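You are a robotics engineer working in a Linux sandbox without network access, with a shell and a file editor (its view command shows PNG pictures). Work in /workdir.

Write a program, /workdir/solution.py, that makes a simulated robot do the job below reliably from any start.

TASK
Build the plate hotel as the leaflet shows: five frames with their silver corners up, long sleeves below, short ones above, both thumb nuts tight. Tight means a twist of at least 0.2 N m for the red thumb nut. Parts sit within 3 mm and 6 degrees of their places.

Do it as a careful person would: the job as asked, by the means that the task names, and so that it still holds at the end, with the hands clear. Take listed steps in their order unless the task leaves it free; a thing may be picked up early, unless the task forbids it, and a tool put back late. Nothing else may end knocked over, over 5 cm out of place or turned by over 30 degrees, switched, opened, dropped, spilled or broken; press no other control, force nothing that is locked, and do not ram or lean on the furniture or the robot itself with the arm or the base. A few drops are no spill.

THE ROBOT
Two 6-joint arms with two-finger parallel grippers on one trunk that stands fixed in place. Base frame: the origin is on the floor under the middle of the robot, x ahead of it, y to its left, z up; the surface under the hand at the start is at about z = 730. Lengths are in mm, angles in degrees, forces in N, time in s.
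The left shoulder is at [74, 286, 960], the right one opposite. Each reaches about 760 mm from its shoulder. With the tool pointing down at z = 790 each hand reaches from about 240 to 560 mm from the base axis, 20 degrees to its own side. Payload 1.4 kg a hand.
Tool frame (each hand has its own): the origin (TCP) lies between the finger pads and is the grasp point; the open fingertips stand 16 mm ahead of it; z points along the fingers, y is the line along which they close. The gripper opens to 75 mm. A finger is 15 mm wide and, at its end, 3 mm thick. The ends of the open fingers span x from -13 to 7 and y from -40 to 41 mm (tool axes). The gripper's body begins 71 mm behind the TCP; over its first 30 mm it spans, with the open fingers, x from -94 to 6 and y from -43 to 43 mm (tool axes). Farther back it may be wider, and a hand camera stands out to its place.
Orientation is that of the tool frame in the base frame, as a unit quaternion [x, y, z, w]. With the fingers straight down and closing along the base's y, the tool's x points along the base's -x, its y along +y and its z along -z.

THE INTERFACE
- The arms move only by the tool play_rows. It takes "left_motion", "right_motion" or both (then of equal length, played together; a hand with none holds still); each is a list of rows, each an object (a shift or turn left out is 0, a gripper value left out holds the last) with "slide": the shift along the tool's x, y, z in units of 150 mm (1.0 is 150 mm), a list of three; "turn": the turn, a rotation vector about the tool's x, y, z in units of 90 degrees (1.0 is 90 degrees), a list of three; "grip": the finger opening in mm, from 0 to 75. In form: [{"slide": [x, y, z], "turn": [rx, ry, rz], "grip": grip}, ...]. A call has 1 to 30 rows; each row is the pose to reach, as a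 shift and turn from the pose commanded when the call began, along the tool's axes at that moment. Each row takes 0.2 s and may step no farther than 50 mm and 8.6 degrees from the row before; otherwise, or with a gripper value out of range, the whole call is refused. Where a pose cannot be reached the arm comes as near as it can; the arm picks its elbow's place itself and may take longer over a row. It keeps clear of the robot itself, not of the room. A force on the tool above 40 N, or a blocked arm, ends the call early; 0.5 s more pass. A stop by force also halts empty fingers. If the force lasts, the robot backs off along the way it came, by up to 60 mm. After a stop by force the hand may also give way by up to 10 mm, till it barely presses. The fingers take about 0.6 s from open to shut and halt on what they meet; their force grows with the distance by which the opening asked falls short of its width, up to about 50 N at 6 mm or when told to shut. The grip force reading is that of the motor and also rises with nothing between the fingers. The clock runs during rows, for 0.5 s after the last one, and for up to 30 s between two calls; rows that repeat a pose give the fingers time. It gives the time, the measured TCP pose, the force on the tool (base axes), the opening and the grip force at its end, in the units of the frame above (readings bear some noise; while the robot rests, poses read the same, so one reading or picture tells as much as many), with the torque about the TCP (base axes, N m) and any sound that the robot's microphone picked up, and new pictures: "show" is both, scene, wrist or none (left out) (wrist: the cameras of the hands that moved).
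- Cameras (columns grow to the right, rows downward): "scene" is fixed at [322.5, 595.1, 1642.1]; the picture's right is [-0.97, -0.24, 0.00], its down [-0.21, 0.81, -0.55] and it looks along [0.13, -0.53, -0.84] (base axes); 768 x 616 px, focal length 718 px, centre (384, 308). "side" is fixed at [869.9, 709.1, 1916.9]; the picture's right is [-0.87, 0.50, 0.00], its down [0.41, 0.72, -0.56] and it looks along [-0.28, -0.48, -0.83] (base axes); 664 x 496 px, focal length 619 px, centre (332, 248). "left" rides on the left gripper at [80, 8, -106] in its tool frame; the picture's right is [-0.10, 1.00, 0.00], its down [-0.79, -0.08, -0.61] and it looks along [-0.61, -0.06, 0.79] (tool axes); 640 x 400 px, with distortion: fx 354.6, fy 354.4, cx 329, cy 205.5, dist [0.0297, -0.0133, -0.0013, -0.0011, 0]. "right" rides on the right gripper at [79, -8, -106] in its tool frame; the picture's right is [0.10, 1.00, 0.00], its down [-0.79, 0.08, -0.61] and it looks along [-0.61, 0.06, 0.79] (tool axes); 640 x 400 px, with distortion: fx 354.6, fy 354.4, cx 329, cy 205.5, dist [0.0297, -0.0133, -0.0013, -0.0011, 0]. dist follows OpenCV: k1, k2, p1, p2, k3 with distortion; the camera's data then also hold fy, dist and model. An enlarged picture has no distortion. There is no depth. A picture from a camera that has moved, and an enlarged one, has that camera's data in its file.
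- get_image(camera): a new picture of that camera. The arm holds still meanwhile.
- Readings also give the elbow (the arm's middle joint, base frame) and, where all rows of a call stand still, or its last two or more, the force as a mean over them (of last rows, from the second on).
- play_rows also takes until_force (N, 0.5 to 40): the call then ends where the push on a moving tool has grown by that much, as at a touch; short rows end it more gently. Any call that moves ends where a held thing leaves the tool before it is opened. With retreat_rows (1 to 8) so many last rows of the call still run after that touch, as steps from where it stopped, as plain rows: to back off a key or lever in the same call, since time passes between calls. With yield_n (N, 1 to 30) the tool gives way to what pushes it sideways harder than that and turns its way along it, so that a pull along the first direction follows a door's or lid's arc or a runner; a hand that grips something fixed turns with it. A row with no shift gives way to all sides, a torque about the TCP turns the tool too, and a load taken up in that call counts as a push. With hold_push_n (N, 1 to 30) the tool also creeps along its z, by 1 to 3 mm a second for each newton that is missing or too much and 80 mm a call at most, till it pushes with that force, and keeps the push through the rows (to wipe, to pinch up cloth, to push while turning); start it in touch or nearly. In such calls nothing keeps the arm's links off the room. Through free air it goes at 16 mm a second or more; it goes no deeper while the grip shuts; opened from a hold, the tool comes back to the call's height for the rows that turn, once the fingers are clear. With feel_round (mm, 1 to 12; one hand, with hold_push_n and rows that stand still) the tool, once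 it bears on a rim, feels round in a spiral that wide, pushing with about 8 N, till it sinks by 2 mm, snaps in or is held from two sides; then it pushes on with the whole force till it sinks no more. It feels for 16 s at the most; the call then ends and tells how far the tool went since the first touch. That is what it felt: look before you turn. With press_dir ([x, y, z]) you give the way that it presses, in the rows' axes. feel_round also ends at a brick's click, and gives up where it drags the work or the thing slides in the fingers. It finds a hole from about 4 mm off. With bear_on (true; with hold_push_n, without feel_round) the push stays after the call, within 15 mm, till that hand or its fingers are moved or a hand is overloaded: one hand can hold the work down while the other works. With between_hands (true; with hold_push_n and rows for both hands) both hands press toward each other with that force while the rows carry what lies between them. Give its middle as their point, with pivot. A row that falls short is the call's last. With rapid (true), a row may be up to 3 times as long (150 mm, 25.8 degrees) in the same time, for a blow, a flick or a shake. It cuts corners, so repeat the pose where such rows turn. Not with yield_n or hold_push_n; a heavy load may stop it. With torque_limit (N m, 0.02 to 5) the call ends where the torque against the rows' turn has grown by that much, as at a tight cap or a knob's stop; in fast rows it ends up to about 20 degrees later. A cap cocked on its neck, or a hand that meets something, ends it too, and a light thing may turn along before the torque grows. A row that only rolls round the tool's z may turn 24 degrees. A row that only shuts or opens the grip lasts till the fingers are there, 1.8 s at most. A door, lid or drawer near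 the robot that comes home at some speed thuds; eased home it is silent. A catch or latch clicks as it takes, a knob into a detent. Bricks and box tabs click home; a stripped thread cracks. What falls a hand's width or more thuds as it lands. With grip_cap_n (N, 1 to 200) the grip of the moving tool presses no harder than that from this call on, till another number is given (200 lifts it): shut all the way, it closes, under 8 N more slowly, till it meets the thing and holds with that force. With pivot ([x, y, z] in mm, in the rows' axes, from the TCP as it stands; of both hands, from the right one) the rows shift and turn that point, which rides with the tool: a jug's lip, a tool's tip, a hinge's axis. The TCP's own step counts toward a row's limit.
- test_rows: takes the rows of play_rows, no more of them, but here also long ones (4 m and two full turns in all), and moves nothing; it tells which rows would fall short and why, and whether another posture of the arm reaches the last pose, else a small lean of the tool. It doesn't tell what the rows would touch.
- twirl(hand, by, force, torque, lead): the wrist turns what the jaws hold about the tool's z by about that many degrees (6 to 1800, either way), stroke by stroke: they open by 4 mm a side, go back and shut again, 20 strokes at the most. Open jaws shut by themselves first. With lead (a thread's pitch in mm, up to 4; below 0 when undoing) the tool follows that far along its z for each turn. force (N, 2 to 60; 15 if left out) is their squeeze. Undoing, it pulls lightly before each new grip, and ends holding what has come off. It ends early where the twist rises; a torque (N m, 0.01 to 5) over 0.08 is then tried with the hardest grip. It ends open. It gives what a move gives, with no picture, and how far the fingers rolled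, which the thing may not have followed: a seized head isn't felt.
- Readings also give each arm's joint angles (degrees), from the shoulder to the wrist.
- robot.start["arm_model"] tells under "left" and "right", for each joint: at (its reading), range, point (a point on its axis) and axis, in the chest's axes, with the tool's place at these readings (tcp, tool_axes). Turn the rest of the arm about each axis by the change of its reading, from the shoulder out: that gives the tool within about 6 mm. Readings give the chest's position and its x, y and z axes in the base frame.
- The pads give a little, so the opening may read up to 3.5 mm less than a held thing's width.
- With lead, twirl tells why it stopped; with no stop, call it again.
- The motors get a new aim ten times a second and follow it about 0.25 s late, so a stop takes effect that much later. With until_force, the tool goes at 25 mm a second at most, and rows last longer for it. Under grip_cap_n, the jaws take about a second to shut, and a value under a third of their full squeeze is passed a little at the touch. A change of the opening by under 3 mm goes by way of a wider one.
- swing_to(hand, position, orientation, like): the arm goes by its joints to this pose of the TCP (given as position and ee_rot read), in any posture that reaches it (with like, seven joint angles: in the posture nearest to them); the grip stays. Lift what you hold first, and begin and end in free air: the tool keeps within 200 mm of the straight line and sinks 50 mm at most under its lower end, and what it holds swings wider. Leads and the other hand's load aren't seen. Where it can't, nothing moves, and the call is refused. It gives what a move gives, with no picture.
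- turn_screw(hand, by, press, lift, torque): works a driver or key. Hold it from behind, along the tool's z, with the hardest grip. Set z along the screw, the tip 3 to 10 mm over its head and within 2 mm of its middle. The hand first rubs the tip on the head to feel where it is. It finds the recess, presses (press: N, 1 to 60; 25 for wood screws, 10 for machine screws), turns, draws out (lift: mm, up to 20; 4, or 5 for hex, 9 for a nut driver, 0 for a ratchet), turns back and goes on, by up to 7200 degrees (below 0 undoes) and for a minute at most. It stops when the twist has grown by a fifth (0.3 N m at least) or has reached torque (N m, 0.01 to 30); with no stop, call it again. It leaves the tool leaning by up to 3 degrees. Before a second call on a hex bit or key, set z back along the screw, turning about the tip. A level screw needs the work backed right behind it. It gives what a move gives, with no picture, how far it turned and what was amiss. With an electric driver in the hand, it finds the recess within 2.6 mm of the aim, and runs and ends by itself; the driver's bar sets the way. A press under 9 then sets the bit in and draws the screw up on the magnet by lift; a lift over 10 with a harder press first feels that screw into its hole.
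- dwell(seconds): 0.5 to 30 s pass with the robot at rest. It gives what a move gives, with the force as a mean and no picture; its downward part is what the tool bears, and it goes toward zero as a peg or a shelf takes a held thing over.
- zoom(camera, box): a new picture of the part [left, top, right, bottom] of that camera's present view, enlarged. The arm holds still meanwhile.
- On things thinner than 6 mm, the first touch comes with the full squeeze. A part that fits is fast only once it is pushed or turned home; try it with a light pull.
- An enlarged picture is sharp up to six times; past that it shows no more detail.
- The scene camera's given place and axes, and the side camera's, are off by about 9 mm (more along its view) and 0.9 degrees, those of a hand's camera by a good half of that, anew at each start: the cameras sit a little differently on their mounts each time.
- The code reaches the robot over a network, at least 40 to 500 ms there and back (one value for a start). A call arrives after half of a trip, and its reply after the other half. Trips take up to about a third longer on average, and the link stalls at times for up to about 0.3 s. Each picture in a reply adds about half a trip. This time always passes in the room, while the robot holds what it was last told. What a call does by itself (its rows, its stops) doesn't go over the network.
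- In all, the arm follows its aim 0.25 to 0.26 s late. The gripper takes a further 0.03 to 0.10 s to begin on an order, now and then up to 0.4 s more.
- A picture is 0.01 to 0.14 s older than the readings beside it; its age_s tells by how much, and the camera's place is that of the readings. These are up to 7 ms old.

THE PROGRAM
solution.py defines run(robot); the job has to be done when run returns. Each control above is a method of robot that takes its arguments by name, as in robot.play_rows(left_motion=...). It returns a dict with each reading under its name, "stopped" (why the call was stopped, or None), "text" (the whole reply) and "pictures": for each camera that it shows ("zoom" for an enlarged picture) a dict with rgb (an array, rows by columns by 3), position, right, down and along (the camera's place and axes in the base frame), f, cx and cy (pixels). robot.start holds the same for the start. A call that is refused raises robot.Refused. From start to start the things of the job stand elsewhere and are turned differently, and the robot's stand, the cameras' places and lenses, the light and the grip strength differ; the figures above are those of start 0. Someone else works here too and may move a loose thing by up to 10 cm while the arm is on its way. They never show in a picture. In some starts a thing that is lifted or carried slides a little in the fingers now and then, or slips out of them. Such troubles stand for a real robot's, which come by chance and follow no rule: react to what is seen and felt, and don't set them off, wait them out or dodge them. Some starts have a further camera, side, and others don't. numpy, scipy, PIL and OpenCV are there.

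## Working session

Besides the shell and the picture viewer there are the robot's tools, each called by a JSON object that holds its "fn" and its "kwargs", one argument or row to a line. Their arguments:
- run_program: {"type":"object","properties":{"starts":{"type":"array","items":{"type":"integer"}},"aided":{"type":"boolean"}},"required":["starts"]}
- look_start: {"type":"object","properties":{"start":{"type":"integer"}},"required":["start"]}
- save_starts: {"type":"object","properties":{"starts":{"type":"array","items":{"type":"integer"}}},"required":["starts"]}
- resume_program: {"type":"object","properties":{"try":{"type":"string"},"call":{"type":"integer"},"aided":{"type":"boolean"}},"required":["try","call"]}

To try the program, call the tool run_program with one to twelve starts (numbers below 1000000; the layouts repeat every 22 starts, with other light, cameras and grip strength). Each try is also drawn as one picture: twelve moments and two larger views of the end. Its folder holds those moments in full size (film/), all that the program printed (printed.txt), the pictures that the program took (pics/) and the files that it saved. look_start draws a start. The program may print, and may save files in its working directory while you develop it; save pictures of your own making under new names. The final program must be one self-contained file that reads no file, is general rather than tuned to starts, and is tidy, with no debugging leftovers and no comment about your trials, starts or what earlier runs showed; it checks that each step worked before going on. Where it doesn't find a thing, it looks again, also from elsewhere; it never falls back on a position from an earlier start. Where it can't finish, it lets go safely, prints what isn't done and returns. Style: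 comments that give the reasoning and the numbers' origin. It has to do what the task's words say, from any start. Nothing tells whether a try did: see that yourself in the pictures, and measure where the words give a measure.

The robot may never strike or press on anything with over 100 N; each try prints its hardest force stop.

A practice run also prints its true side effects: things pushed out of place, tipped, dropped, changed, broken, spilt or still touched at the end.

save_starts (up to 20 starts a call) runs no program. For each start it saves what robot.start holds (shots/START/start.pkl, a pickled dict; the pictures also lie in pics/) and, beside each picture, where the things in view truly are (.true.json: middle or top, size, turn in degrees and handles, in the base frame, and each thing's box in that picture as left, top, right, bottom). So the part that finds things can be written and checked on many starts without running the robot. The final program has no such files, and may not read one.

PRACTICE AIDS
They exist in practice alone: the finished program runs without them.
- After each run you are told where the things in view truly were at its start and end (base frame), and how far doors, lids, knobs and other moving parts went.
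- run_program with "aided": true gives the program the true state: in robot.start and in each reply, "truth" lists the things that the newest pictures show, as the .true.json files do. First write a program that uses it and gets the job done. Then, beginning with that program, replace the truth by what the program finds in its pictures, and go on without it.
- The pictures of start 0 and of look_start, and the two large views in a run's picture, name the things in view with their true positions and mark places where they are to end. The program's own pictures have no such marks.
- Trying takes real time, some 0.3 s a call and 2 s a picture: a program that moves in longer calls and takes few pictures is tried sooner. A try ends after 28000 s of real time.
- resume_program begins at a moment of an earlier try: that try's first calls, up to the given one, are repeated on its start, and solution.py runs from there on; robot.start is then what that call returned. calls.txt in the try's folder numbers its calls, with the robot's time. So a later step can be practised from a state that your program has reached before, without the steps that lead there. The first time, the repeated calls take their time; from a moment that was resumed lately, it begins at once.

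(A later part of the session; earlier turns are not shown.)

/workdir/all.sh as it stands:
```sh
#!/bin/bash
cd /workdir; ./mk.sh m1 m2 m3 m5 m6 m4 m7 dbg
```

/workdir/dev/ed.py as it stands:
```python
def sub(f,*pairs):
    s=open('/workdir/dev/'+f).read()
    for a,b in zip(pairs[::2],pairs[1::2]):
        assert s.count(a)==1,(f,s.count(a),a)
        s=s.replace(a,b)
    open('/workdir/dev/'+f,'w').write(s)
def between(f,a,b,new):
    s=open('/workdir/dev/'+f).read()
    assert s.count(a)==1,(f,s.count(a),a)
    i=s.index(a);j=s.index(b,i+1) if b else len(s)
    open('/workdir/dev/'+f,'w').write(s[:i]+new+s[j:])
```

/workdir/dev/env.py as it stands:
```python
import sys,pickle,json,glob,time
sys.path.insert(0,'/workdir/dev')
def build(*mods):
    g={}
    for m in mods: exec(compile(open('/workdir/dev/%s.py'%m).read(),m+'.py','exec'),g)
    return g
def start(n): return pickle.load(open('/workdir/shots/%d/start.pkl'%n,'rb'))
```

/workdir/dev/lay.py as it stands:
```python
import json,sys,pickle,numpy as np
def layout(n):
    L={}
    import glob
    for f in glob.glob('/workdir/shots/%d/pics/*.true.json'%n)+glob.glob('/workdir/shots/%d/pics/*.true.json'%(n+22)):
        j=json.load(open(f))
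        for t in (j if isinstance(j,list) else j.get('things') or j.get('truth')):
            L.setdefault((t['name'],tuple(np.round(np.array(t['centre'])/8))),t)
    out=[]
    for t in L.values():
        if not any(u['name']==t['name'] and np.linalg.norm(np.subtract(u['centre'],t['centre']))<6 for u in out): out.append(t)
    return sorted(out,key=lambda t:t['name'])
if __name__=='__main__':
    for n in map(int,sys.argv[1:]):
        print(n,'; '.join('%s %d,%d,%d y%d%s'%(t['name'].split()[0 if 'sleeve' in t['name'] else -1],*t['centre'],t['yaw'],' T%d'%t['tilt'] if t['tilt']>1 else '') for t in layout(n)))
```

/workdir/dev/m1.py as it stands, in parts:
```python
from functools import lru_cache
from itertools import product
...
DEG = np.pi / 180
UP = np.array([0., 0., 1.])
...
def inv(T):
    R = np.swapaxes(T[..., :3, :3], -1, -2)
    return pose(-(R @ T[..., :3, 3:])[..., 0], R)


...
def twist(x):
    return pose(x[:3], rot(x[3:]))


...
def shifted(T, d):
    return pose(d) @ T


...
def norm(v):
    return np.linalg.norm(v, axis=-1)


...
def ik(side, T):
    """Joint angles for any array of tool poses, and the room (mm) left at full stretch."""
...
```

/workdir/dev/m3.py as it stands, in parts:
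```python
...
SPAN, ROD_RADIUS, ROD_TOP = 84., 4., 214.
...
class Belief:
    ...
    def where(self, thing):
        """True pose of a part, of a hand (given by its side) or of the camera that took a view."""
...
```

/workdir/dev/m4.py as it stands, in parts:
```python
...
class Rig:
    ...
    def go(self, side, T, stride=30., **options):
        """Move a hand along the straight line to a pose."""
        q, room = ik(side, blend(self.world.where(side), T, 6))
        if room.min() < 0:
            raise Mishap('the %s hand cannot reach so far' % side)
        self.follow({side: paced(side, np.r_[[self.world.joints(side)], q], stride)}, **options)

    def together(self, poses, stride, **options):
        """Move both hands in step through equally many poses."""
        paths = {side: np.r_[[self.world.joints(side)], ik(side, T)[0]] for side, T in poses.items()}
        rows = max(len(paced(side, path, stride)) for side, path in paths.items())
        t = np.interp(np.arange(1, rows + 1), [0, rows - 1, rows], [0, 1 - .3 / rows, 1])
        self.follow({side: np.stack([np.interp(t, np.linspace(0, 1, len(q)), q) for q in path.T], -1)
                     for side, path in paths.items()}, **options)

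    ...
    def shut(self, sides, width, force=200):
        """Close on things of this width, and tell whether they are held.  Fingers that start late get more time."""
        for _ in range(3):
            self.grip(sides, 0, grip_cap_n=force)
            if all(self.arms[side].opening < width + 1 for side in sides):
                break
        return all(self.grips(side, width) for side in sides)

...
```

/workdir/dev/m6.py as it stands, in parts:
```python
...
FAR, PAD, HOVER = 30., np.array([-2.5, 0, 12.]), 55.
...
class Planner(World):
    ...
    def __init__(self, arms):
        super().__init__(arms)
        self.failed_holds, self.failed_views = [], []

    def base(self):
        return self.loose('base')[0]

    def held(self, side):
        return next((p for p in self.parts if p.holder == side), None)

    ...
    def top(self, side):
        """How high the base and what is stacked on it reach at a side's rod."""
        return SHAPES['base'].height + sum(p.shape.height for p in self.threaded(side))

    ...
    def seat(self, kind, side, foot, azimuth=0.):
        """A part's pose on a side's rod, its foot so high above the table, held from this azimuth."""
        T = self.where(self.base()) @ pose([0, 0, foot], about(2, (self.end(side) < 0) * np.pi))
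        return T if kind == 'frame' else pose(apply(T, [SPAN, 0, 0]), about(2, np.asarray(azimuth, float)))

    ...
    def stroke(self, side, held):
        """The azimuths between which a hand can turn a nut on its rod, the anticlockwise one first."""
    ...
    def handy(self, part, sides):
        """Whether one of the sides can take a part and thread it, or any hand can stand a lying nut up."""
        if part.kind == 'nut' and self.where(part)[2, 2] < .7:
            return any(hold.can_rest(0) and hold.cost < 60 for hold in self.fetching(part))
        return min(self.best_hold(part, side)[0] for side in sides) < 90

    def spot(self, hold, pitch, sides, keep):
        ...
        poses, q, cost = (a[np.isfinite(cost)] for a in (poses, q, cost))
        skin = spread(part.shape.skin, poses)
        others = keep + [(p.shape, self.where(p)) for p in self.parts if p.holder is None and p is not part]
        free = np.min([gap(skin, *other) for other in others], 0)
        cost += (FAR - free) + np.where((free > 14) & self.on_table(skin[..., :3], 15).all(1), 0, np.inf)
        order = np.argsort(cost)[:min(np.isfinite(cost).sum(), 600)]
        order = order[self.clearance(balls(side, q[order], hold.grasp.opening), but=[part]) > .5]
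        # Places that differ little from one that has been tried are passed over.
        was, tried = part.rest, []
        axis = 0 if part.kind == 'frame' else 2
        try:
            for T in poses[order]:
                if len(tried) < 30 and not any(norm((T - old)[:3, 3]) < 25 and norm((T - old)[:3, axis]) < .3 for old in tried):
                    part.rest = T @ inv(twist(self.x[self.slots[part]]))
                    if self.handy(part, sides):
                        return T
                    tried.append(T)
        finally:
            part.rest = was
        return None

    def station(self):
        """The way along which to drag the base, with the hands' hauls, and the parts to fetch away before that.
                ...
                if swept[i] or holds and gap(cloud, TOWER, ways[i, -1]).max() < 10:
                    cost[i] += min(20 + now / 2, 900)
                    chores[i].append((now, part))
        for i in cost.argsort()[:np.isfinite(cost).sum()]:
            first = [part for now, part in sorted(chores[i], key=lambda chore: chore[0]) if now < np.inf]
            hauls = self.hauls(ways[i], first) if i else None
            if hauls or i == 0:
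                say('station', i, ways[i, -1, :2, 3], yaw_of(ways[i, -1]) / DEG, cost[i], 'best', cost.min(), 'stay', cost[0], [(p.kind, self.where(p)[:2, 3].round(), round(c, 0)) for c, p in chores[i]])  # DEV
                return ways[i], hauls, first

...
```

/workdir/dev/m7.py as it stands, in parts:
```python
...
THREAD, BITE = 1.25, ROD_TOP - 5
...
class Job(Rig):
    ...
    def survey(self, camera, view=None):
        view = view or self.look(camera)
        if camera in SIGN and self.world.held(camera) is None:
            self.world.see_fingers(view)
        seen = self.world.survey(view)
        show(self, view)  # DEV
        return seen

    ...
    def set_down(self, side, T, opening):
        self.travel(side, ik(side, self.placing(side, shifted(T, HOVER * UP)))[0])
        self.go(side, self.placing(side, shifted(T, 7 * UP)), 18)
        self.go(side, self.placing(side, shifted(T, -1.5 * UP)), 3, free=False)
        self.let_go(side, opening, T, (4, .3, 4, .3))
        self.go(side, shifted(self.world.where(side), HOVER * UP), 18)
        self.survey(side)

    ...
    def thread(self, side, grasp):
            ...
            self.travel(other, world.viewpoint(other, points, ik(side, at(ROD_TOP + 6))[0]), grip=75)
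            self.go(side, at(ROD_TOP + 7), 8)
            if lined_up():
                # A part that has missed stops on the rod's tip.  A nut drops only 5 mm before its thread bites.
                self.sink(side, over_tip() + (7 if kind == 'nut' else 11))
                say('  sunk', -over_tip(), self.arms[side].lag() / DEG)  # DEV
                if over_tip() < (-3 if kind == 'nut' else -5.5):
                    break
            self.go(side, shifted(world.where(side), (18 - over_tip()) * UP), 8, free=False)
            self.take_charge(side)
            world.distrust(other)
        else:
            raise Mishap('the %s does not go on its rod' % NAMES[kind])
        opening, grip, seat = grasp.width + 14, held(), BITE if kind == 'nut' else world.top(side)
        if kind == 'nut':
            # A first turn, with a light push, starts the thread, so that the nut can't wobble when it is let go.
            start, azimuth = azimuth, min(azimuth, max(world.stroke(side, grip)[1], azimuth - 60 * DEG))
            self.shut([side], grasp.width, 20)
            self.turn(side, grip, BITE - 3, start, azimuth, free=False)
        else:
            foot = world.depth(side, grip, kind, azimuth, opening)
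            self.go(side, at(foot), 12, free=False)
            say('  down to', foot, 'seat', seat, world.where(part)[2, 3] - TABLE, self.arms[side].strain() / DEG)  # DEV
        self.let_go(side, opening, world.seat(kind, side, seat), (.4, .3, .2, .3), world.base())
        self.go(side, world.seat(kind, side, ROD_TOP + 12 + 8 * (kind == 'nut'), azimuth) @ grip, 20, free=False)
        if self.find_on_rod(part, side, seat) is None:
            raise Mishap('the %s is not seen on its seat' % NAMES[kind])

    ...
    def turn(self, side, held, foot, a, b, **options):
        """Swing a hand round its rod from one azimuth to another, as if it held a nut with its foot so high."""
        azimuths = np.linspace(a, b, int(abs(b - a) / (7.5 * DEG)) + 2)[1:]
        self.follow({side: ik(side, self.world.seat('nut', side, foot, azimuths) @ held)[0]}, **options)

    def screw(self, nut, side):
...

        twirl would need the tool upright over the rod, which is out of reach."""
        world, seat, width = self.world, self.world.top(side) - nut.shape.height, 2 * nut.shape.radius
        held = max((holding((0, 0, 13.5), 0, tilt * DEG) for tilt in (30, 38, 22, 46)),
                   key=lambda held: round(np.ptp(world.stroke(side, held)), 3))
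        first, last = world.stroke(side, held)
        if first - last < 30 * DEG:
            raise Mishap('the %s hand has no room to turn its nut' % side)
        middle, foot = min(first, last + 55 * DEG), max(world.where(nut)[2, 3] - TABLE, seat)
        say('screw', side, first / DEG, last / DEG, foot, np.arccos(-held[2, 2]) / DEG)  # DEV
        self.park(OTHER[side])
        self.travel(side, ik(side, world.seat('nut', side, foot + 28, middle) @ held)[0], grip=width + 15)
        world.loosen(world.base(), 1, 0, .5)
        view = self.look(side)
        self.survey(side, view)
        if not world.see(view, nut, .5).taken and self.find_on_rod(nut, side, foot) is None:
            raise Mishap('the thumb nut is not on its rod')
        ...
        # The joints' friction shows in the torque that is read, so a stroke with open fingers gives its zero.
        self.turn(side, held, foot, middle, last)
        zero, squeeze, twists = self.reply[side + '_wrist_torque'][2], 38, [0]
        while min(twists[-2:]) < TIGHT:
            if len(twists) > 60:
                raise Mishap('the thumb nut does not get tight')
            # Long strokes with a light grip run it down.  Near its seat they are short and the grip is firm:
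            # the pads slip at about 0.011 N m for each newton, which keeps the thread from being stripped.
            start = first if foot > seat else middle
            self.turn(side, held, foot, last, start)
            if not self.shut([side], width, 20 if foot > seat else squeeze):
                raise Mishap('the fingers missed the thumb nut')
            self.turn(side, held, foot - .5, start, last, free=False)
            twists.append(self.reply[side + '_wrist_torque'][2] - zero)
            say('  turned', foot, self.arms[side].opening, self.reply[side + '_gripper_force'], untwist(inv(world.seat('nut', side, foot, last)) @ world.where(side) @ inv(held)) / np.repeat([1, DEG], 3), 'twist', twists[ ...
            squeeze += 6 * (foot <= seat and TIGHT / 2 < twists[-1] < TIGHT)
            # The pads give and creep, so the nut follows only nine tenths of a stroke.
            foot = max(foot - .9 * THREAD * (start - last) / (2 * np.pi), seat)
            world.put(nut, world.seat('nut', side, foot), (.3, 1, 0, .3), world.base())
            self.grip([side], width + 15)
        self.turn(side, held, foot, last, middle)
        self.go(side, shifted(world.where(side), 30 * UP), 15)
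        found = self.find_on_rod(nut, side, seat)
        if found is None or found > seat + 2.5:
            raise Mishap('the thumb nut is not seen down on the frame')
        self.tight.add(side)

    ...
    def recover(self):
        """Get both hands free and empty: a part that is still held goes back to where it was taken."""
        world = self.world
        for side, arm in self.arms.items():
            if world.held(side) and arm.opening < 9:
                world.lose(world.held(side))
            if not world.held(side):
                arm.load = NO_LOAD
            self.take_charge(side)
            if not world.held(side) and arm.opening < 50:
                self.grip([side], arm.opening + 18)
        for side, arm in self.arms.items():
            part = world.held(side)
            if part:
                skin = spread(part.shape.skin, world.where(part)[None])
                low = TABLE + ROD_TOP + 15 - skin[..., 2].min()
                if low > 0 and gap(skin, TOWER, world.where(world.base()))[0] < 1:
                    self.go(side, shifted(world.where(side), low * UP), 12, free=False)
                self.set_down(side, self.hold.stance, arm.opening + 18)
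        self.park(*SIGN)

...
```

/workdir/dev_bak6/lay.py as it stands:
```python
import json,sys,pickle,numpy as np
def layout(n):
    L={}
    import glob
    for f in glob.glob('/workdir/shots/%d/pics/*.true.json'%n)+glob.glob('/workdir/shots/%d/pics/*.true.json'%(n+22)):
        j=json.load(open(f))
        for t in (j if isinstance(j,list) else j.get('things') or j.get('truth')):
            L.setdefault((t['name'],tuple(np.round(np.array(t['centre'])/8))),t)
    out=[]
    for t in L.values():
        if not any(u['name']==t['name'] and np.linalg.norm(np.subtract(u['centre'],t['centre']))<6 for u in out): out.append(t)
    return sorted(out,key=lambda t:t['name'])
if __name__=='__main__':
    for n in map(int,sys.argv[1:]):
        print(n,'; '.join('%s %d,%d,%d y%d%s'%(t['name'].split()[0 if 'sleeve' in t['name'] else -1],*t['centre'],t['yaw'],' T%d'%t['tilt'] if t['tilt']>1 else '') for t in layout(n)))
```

```bash
cd /workdir/dev && export OMP_NUM_THREADS=1 && cat > /tmp/e.py <<'EOF'
import sys;sys.path.insert(0,'/workdir/dev')
from ed import *
sub('m1.py','from functools import','from contextlib import contextmanager\nfrom functools import')
sub('m6.py','''        self.failed_holds, self.failed_views = [], []
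''','''        self.failed_holds, self.failed_views, self.site = [], [], None

    @contextmanager
    def supposing(self, part, T):
        """Plan for a while as if a loose part were at T."""
        was, part.rest = part.rest, T @ inv(twist(self.x[self.slots[part]]))
        try:
            yield
        finally:
            part.rest = was
''')
between('m6.py','        was, tried = part.rest, []','        return None\n\n    def station','''        tried, axis = [], 0 if part.kind == 'frame' else 2
        for T in poses[order]:
            if len(tried) < 30 and not any(norm((T - old)[:3, 3]) < 25 and norm((T - old)[:3, axis]) < .3 for old in tried):
                with self.supposing(part, T), self.supposing(self.base(), self.site):
                    if self.handy(part, sides):
                        return T
                tried.append(T)
''')
sub('m6.py','''                return ways[i], hauls, first''','''                self.site = ways[i, -1]
                return ways[i], hauls, first''')
sub('m4.py','''    def together(self''','''    def rise(self, side, height, stride):
        """Lift a hand straight up, by as much of this height as its reach allows."""
        poses = shifted(self.world.where(side), np.outer(np.linspace(0, height, 12), UP))
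        self.go(side, poses[np.argmax(np.r_[ik(side, poses[1:])[1] < 2, True])], stride, free=False)

    def together(self''')
sub('m7.py','''            self.go(side, shifted(world.where(side), (18 - over_tip()) * UP), 8, free=False)
''','''            self.rise(side, 18 - over_tip(), 8)
''','''        opening, grip, seat = grasp.width + 14, held(), BITE if kind == 'nut' else world.top(side)
        if kind == 'nut':
            # A first turn, with a light push, starts the thread, so that the nut can't wobble when it is let go.
            start, azimuth = azimuth, min(azimuth, max(world.stroke(side, grip)[1], azimuth - 60 * DEG))
            self.shut([side], grasp.width, 20)
            self.turn(side, grip, BITE - 3, start, azimuth, free=False)
''','''        opening, grip, seat = grasp.width + 14, held(), BITE if kind == 'nut' else world.top(side)
        if kind == 'nut':
            # A first turn, with a light push, starts the thread, so that the nut can't wobble when it is let go.
            turned = np.clip(world.stroke(side, grip)[1], azimuth - 60 * DEG, azimuth)
            self.shut([side], grasp.width, 20)
            self.turn(side, grip, BITE - 3, azimuth, turned, free=False)
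''','''        self.go(side, world.seat(kind, side, ROD_TOP + 12 + 8 * (kind == 'nut'), azimuth) @ grip, 20, free=False)
''','''        if kind == 'nut':
            self.turn(side, grip, BITE, turned, azimuth)
        self.go(side, world.seat(kind, side, ROD_TOP + 12 + 8 * (kind == 'nut'), azimuth) @ grip, 20, free=False)
''','''        middle, foot = min(first, last + 55 * DEG), max(''','''        middle, foot = (first + last) / 2, max(''',
'''            start = first if foot > seat else middle
''','''            start = first if foot > seat else min(first, last + 55 * DEG)
''','''        self.go(side, shifted(world.where(side), 30 * UP), 15)
''','''        self.rise(side, 30, 15)
''','''                    self.go(side, shifted(world.where(side), low * UP), 12, free=False)
''','''                    self.rise(side, low, 12)
''','''        self.go(side, shifted(self.world.where(side), HOVER * UP), 18)
        self.survey(side)''','''        self.rise(side, HOVER, 18)
        self.survey(side)''')
EOF
python3 /tmp/e.py; (python3 dry.py 0 1 2 3 4 5 6 7 8 9 10 > /tmp/a.txt 2>&1 & python3 dry.py 11 12 13 14 15 16 17 18 19 20 21 > /tmp/b.txt 2>&1; wait); cat /tmp/a.txt /tmp/b.txt
```

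```text
0 OK  941s cpu30 (Rf34) (Ll10) BASE524,0,90@90,90 Lf40 Rl38 Ll38 Lf40 Rl38 Ll0 Rf34 Ls38 Rs38 Lf40 Rs38 Ls38 (Rf45) Rf40 Rn38 Ln38
1 OK  945s cpu30 (Ls44) (Rl20) (Ll50) Lf40 Ll10 Rl38 Lf40 Ll38 Rl38 Rf40 Ls38 Rs38 Lf40 Rs38 Ls38 (Rf50) Rf40 Rn38 Ln38
2 OK  894s cpu28 (Rl56) BASE525,0,-90@90,90 Lf34 Rl38 Ll38 Rf34 Rl38 Ll38 Lf40 Ls38 Rs38 Rf40 Ls50 Rs44 Lf40 Ln38 Rn38
3 OK  909s cpu33 Lf40 Rl38 Ll38 Rf34 Rl38 Ll38 Lf40 Rs38 Ls38 (Rf40) Lf40 Rs38 Ls38 (Rf50) Rf40 Rn38 (Rn38) Ln38
4 OK  1029s cpu33 (Lf34) BASE575,120,-72@90,90 (Rs54) (Rl58) BASE575,0,-89@90,90 Lf40 Ll38 Rl38 Lf40 Rl38 Ll38 Rf40 Rs38 Ls38 Lf40 Rs38 Ls50 (Rf50) Rf40 Rn38 (Rn38) Ln38
5 OK  885s cpu25 BASE524,30,-89@90,90 Lf34 Rl38 Ll38 Lf40 Rl38 Ll38 Rf40 Rs38 Ls38 Lf40 Rs38 Ls38 Rf40 Rn38 Ln33
6 OK  938s cpu33 (Ll38) (Rl38) (Ls20) Rf40 Rl44 Ll38 Lf34 Rl38 Ll38 Rf40 Ls38 Rs10 Lf40 Ls38 Rs38 (Rf40) Lf34 Rn38 Ln38
7 OK  936s cpu29 (Rf34) BASE524,-30,-90@90,90 Lf40 Rl38 Ll38 Rf34 Rl38 Ll38 Lf40 Ls50 Rs38 Lf40 Rs38 Ls38 (Rf50) Rf34 Rn38 (Rn38) Ln38
8 OK  888s cpu29 (Ll38) BASE525,0,90@90,90 Lf40 Ll38 Rl38 Lf40 Ll38 Rl38 Rf40 Rs38 Ls38 Lf40 Rs38 Ls38 Rf50 Ln38 Rn38
9 OK  889s cpu35 (Ll38) Lf34 Rl38 Ll38 Rf34 Rl38 Ll38 Lf34 Rs38 Ls38 Rf40 Rs38 Ls38 (Rf40) Lf34 Rn38 Ln38
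10 OK  859s cpu24 Lf40 Rl38 Ll38 Rf40 Rl38 Ll38 Lf40 Rs38 Ls38 Lf40 Rs38 Ls38 Rf40 Rn38 Ln50
11 OK  911s cpu34 (Ls38) Rf34 Rl38 Ll38 Lf40 Ll38 Rl38 Lf40 Ls38 Rs38 (Rf40) Lf34 Rs38 Ls38 (Rf40) Rf34 Rn38 Ln38
12 OK  918s cpu26 (Rl38) BASE554,30,-108@90,90 Lf40 Ll44 Rl38 Lf40 Rl38 Ll38 Lf40 Rs38 Ls38 Rf40 Ls0 Rs38 Rf40 Rn38 Ln38
13 OK  903s cpu27 (Ls38) BASE525,-60,89@90,90 Rf40 Rl50 Ll38 Lf40 Rl38 Ll38 Lf40 Rs38 Ls38 Lf40 Rs38 Ls38 Rf45 Rn38 Ln38
14 OK  913s cpu28 BASE554,0,-89@90,90 Lf40 Rl38 Ll38 Lf40 Rl38 Ll38 Rf40 Rs38 Ls38 Lf40 Rs38 Ls38 (Rf50) Rf40 Rn38 Ln38
15 OK  919s cpu28 BASE554,0,90@90,90 Lf40 Rl38 Ll38 Lf40 Rl38 Ll38 Rf40 Ls38 Rs38 Lf40 Rs38 Ls38 (Rf50) Rf40 Rn38 Ln38
16 OK  913s cpu26 BASE555,-30,89@90,90 Rf40 Ll44 Rl38 Lf40 Rl38 Ll38 Lf40 Ls38 Rs38 Lf40 Rs38 Ls38 (Rf40) Rf40 Rn38 Ln50
17 OK  904s cpu31 (Rl38) Rf40 Ll38 Rl38 Lf40 Ll38 Rl38 Lf40 Ls44 Rs38 (Rf40) Lf40 Rs38 Ls38 (Rf40) Rf40 Rn38 Ln38
18 OK  910s cpu30 Lf34 Ll38 Rl38 Rf34 Ll38 (Ll38) Rl38 Lf40 Ls38 Rs38 (Lf34) Lf34 Ls38 Rs38 (Rf40) Rf34 Rn38 Ln38
19 OK  901s cpu24 BASE554,-30,90@90,90 Lf40 Rl38 Ll38 Lf40 Rl38 Ll38 Rf40 Rs38 Ls38 Lf40 Rs44 Ls38 Rf45 Rn38 Ln38
20 OK  912s cpu30 (Ll38) (Rl50) BASE524,0,-90@90,90 Lf40 Rl38 Ll38 Rf40 Rl38 Ll38 Lf40 Rs38 Ls38 Lf40 Rs38 Ls38 Rf45 Rn38 Ln50
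21 OK  912s cpu34 Lf34 Ll38 Rl38 Rf34 (Ll33) Rl38 Ll44 Lf34 Rs38 Ls38 (Rf40) Lf34 Ls38 Rs38 (Rf34) Rf34 Rn38 Ln38
```

```bash
cd /workdir && rm -f dev/stop dev/hook.py; ./all.sh
```

```text
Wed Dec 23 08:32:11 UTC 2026
```

{"fn": "run_program", "kwargs": {
  "starts": [10,5],
  "aided": true
}}

```text
start 10: the program ran to its end; ended at 1552 s after 841 calls; force stops 0; side effects: none; picture: runs/020_start10/film.png
truly, at the start (base frame, mm): hotel base middle [568.0, -3.0, 837.0], turned -91.0 degrees; plate frame middle [644.0, 218.0, 739.0], turned -92.0 degrees; long sleeve middle [329.0, -56.0, 750.0], turned -50.0 degrees; long sleeve middle [429.0, -58.0, 756.0], turned 143.0 degrees; plate frame middle [663.0, -245.0, 739.0], turned 110.0 degrees; long sleeve middle [458.0, 124.0, 750.0], turned 139.0 degrees; long sleeve middle [433.0, -177.0, 750.0], turned 117.0 degrees; plate frame middle [517.0, 269.0, 739.0], turned -86.0 degrees; short sleeve middle [420.0, 30.0, 748.0], turned 98.0 degrees; short sleeve middle [484.0, 74.0, 742.0], turned -111.0 degrees; plate frame middle [494.0, -355.0, 739.0], turned -90.0 degrees; short sleeve middle [552.0, -191.0, 742.0], turned -93.0 degrees; short sleeve middle [325.0, -130.0, 742.0], turned -33.0 degrees; plate frame middle [383.0, 230.0, 739.0], turned -90.0 degrees; red thumb nut middle [378.0, -293.0, 738.0], turned -19.0 degrees; red thumb nut middle [373.0, -345.0, 738.0], turned 13.0 degrees
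truly, at the end (base frame, mm): hotel base middle [568.0, -3.0, 837.0], turned -91.0 degrees; plate frame middle [569.0, -3.0, 857.0], turned -91.0 degrees; long sleeve middle [567.0, -87.0, 776.0], turned -69.0 degrees; long sleeve middle [570.0, 81.0, 828.0], turned -167.0 degrees; plate frame middle [569.0, -3.0, 893.0], turned 89.0 degrees; long sleeve middle [570.0, 81.0, 776.0], turned 140.0 degrees; long sleeve middle [567.0, -87.0, 828.0], turned 120.0 degrees; plate frame middle [568.0, -3.0, 753.0], turned -91.0 degrees; short sleeve middle [570.0, 81.0, 908.0], turned 112.0 degrees; short sleeve middle [570.0, 81.0, 872.0], turned -106.0 degrees; plate frame middle [568.0, -3.0, 805.0], turned -91.0 degrees; short sleeve middle [567.0, -87.0, 872.0], turned -85.0 degrees; short sleeve middle [568.0, -87.0, 908.0], turned -56.0 degrees; plate frame middle [569.0, -3.0, 929.0], turned -91.0 degrees; red thumb nut middle [378.0, -293.0, 738.0], turned -19.0 degrees; red thumb nut middle [567.0, -87.0, 939.0], turned -3.0 degrees
At 198 s: the frame does not go on its rod.
At 1371 s: stopped in row 14 (right hand): the held thing left the tool; the commanded pose is now the measured one.
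At 1397 s: the right arm is held up.
At 1426 s: the right arm is held up.
At 1454 s: the right arm is held up.
At 1483 s: the right arm is held up.
At 1512 s: the right arm is held up.
At 1541 s: the right arm is held up.
Not done: thumb nut (part 15 of 15) not fitted; left thumb nut not tight; right thumb nut not tight.
stack 14 tight set() t 1551.5

start 5: the program ran to its end; ended at 1842 s after 1225 calls; force stops 0; side effects: none; picture: runs/020_start5/film.png
truly, at the start (base frame, mm): hotel base middle [596.0, 32.0, 837.0], turned -125.0 degrees; plate frame middle [634.0, 279.0, 739.0], turned -98.0 degrees; long sleeve middle [355.0, 148.0, 750.0], turned -151.0 degrees; long sleeve middle [309.0, -244.0, 750.0], turned 114.0 degrees; plate frame middle [682.0, -233.0, 739.0], turned -100.0 degrees; long sleeve middle [335.0, -357.0, 750.0], turned -69.0 degrees; long sleeve middle [445.0, -89.0, 750.0], turned -171.0 degrees; plate frame middle [503.0, 278.0, 739.0], turned -95.0 degrees; short sleeve middle [371.0, -267.0, 742.0], turned -163.0 degrees; short sleeve middle [425.0, -195.0, 742.0], turned 65.0 degrees; plate frame middle [536.0, -202.0, 739.0], turned -85.0 degrees; short sleeve middle [353.0, -157.0, 742.0], turned -63.0 degrees; short sleeve middle [331.0, -14.0, 742.0], turned 115.0 degrees; plate frame middle [371.0, 294.0, 739.0], turned -94.0 degrees; red thumb nut middle [356.0, -83.0, 738.0], turned 5.0 degrees; red thumb nut middle [513.0, -352.0, 738.0], turned 70.0 degrees
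truly, at the end (base frame, mm): hotel base middle [528.0, 25.0, 837.0], turned -94.0 degrees; plate frame middle [528.0, 25.0, 805.0], turned -94.0 degrees; long sleeve middle [533.0, 108.0, 776.0], turned -150.0 degrees; long sleeve middle [521.0, -59.0, 828.0], turned 100.0 degrees; plate frame middle [528.0, 25.0, 929.0], turned -94.0 degrees; long sleeve middle [521.0, -59.0, 776.0], turned -60.0 degrees; long sleeve middle [533.0, 108.0, 828.0], turned -172.0 degrees; plate frame middle [528.0, 25.0, 753.0], turned -94.0 degrees; short sleeve middle [522.0, -59.0, 872.0], turned -143.0 degrees; short sleeve middle [534.0, 108.0, 908.0], turned 99.0 degrees; plate frame middle [528.0, 25.0, 857.0], turned -94.0 degrees; short sleeve middle [521.0, -59.0, 908.0], turned -61.0 degrees; short sleeve middle [534.0, 108.0, 872.0], turned 143.0 degrees; plate frame middle [528.0, 24.0, 893.0], turned -94.0 degrees; red thumb nut middle [356.0, -83.0, 738.0], turned 5.0 degrees; red thumb nut middle [522.0, -59.0, 940.0], turned 59.0 degrees
At 180 s: the frame does not go on its rod.
At 1002 s: the frame does not go on its rod.
At 1133 s: the frame does not go on its rod.
At 1276 s: the frame does not go on its rod.
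At 1403 s: the right arm is held up.
At 1648 s: stopped in row 16 (right hand): the held thing left the tool; the commanded pose is now the measured one.
At 1710 s: stopped in row 9 (right hand): the held thing left the tool; the commanded pose is now the measured one.
At 1731 s: the right arm is held up.
At 1756 s: the right arm is held up.
At 1811 s: stopped in row 9 (right hand): the held thing left the tool; the commanded pose is now the measured one.
At 1833 s: the right arm is held up.
Not done: thumb nut (part 15 of 15) not fitted; left thumb nut not tight; right thumb nut not tight.
stack 14 tight set() t 1842.4
```

```bash
cd /workdir/runs/020_start10 && awk '$1>1180' say.txt | cut -c1-220 | head -150
```

```text
1180.7   turned 208.83 26.2 17.3 [-1.51 -0.48 -2.32 -1.06  0.13  1.06] twist 0.04 0.04
1192.6   turned 208.49 26.2 16.0 [-2.5  -0.79 -2.29 -0.95  0.59  0.75] twist 0.02 0.04
1204.5   turned 208.15 26.9 17.5 [-2.49 -0.6  -4.55 -0.86  0.67  0.82] twist 0.01 0.04
1216.3   turned 207.8 26.2 16.9 [ 0.22 -0.36 -2.01 -0.54 -0.03  0.85] twist 0.02 0.04
1228.1   turned 207.46 26.5 16.3 [-2.22 -0.65 -2.93 -1.25  0.45  1.25] twist -0.01 0.04
1240.2   turned 207.12 26.5 17.8 [-2.2  -0.86 -4.48 -1.21  0.46  1.15] twist 0.08 0.04
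1252.2   turned 206.77 26.5 16.0 [-2.22 -0.71 -4.32 -0.62  0.59  0.89] twist 0.0 0.04
1264.0   turned 206.43 26.5 17.5 [-1.54 -0.58 -2.32 -0.74  0.34  1.07] twist 0.01 0.04
1276.0   turned 206.08 26.2 16.8 [-1.99 -0.62 -1.58 -0.74  0.34  1.07] twist 0.05 0.04
1287.9   turned 205.74 26.5 16.2 [-2.31 -0.51 -5.43 -1.14  0.59  1.18] twist 0.03 0.04
1299.9   turned 205.4 26.7 16.5 [-2.06 -0.72 -4.39 -1.14  0.59  1.18] twist 0.04 0.04
1312.0   turned 205.05 26.5 16.4 [-3.1  -1.03 -4.59 -0.96  0.48  0.87] twist 0.01 0.04
1324.0   turned 204.71 26.5 16.4 [-2.52 -0.76 -2.73 -0.83  0.41  0.92] twist 0.01 0.04
1335.8   turned 204.37 26.5 17.7 [-2.86 -0.87 -4.71 -1.1   0.49  1.2 ] twist 0.0 0.04
1347.8   turned 204.02 26.5 17.6 [-2.57 -0.57 -3.89 -0.64  0.37  1.12] twist 0.08 0.04
1360.0   turned 203.68 26.7 18.7 [-0.47 -0.57 -2.87 -0.78 -0.05  1.14] twist 0.19 0.04
1371.4 MISHAP stopped in row 14 (right hand): the held thing left the tool; the commanded pose is now the measured one
1371.4 STATE 747 14 False
1378.5 STATE 751 14 True
1378.5     pic 235 scene  
1378.5 screw right 78.44 -31.56 203.44 46.0
1384.0     pic 236 right  fi0.97/1.00 |base [1.18 7.52 0.14 0.79]
1389.5     pic 237 left confirm nu!0.40/1.00 nu0.67/1.00 |base [0.92 7.81 0.14 0.68]
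1389.5   found at 202.16 203.44
1396.8   TEXT he arm can: row 8 (row 8: the arm would meet the other arm; short by 1.0 mm and 7.0 degrees) | right joints allow a turn about the tool's z of: [70.0, 0.0] | chest position: [0.1, -0.0, 959.9] | chest axes:
1396.8 held up [  0.54   6.04 -11.89  10.95   3.41   8.67]
1396.8 MISHAP the right arm is held up
1396.8 STATE 761 14 False
1407.7 STATE 766 14 True
1407.7     pic 238 scene  
1407.7 screw right 78.49 -31.51 202.17 46.0
1413.2     pic 239 right  fi0.98/1.00 |base [0.84 7.78 0.14 0.58]
1418.5     pic 240 left confirm nu!0.44/1.00 nu0.63/1.00 |base [1.17 7.98 0.14 0.7 ]
1418.5   found at 202.12 202.17
1425.5   TEXT he arm can: row 8 (row 8: the arm would meet the other arm; short by 1.0 mm and 5.0 degrees) | right joints allow a turn about the tool's z of: [70.0, 0.0] | chest position: [0.1, -0.0, 959.9] | chest axes:
1425.5 held up [ 0.46  4.79 -9.42  9.05  2.64  6.97]
1425.5 MISHAP the right arm is held up
1425.5 STATE 776 14 False
1436.4 STATE 781 14 True
1436.4     pic 241 scene  
1436.4 screw right 78.49 -31.51 202.11 46.0
1442.0     pic 242 right  fi0.98/1.00 |base [1.01 7.82 0.14 0.62]
1447.3     pic 243 left confirm nu!0.44/1.00 nu0.61/1.00 |base [0.76 7.71 0.14 0.52]
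1447.3   found at 202.11 202.11
1454.3   TEXT he arm can: row 8 (row 8: the arm would meet the other arm; short by 1.0 mm and 5.0 degrees) | right joints allow a turn about the tool's z of: [70.0, 0.0] | chest position: [0.1, -0.0, 959.9] | chest axes:
1454.3 held up [ 0.45  4.61 -9.29  9.22  2.74  7.37]
1454.3 MISHAP the right arm is held up
1454.3 STATE 791 14 False
1465.0 STATE 796 14 True
1465.0     pic 244 scene  
1465.0 screw right 78.51 -31.49 202.13 46.0
1470.5     pic 245 right  fi0.98/1.00 |base [0.72 7.8  0.14 0.45]
1475.9     pic 246 left confirm nu!0.40/1.00 nu0.67/1.00 |base [0.66 7.76 0.14 0.42]
1475.9   found at 202.23 202.13
1482.9   TEXT he arm can: row 8 (row 8: the arm would meet the other arm; short by 1.0 mm and 4.0 degrees) | right joints allow a turn about the tool's z of: [70.0, 0.0] | chest position: [0.1, -0.0, 959.9] | chest axes:
1482.9 held up [ 0.34  3.95 -8.11  7.85  2.18  5.83]
1482.9 MISHAP the right arm is held up
1482.9 STATE 806 14 False
1493.7 STATE 811 14 True
1493.7     pic 247 scene  
1493.7 screw right 78.51 -31.49 202.25 46.0
1499.3     pic 248 right  fi0.97/1.00 |base [0.66 7.83 0.14 0.4 ]
1504.6     pic 249 left confirm nu!0.42/1.00 nu0.56/1.00 |base [0.64 7.78 0.14 0.39]
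1504.6   found at 202.46 202.25
1511.8   TEXT he arm can: row 9 (row 9: the arm would meet the other arm; short by 1.0 mm and 6.0 degrees) | right joints allow a turn about the tool's z of: [70.0, 0.0] | chest position: [0.1, -0.0, 959.9] | chest axes:
1511.8 held up [ 0.47  4.6  -9.16  9.11  2.96  7.57]
1511.8 MISHAP the right arm is held up
1511.8 STATE 821 14 False
1522.5 STATE 826 14 True
1522.5     pic 250 scene  
1522.5 screw right 78.51 -31.49 202.46 46.0
1528.1     pic 251 right  fi0.95/1.00 |base [0.65 7.8  0.14 0.36]
1533.6     pic 252 left confirm nu!0.40/1.00 nu0.63/1.00 |base [0.57 7.68 0.14 0.34]
1533.6   found at 202.59 202.46
1540.7   TEXT he arm can: row 8 (row 8: the arm would meet the other arm; short by 1.0 mm and 5.0 degrees) | right joints allow a turn about the tool's z of: [70.0, 0.0] | chest position: [0.1, -0.0, 959.9] | chest axes:
1540.7 held up [ 0.41  4.72 -9.37  8.6   2.61  6.51]
1540.7 MISHAP the right arm is held up
1551.5 END cpu 79.79
```

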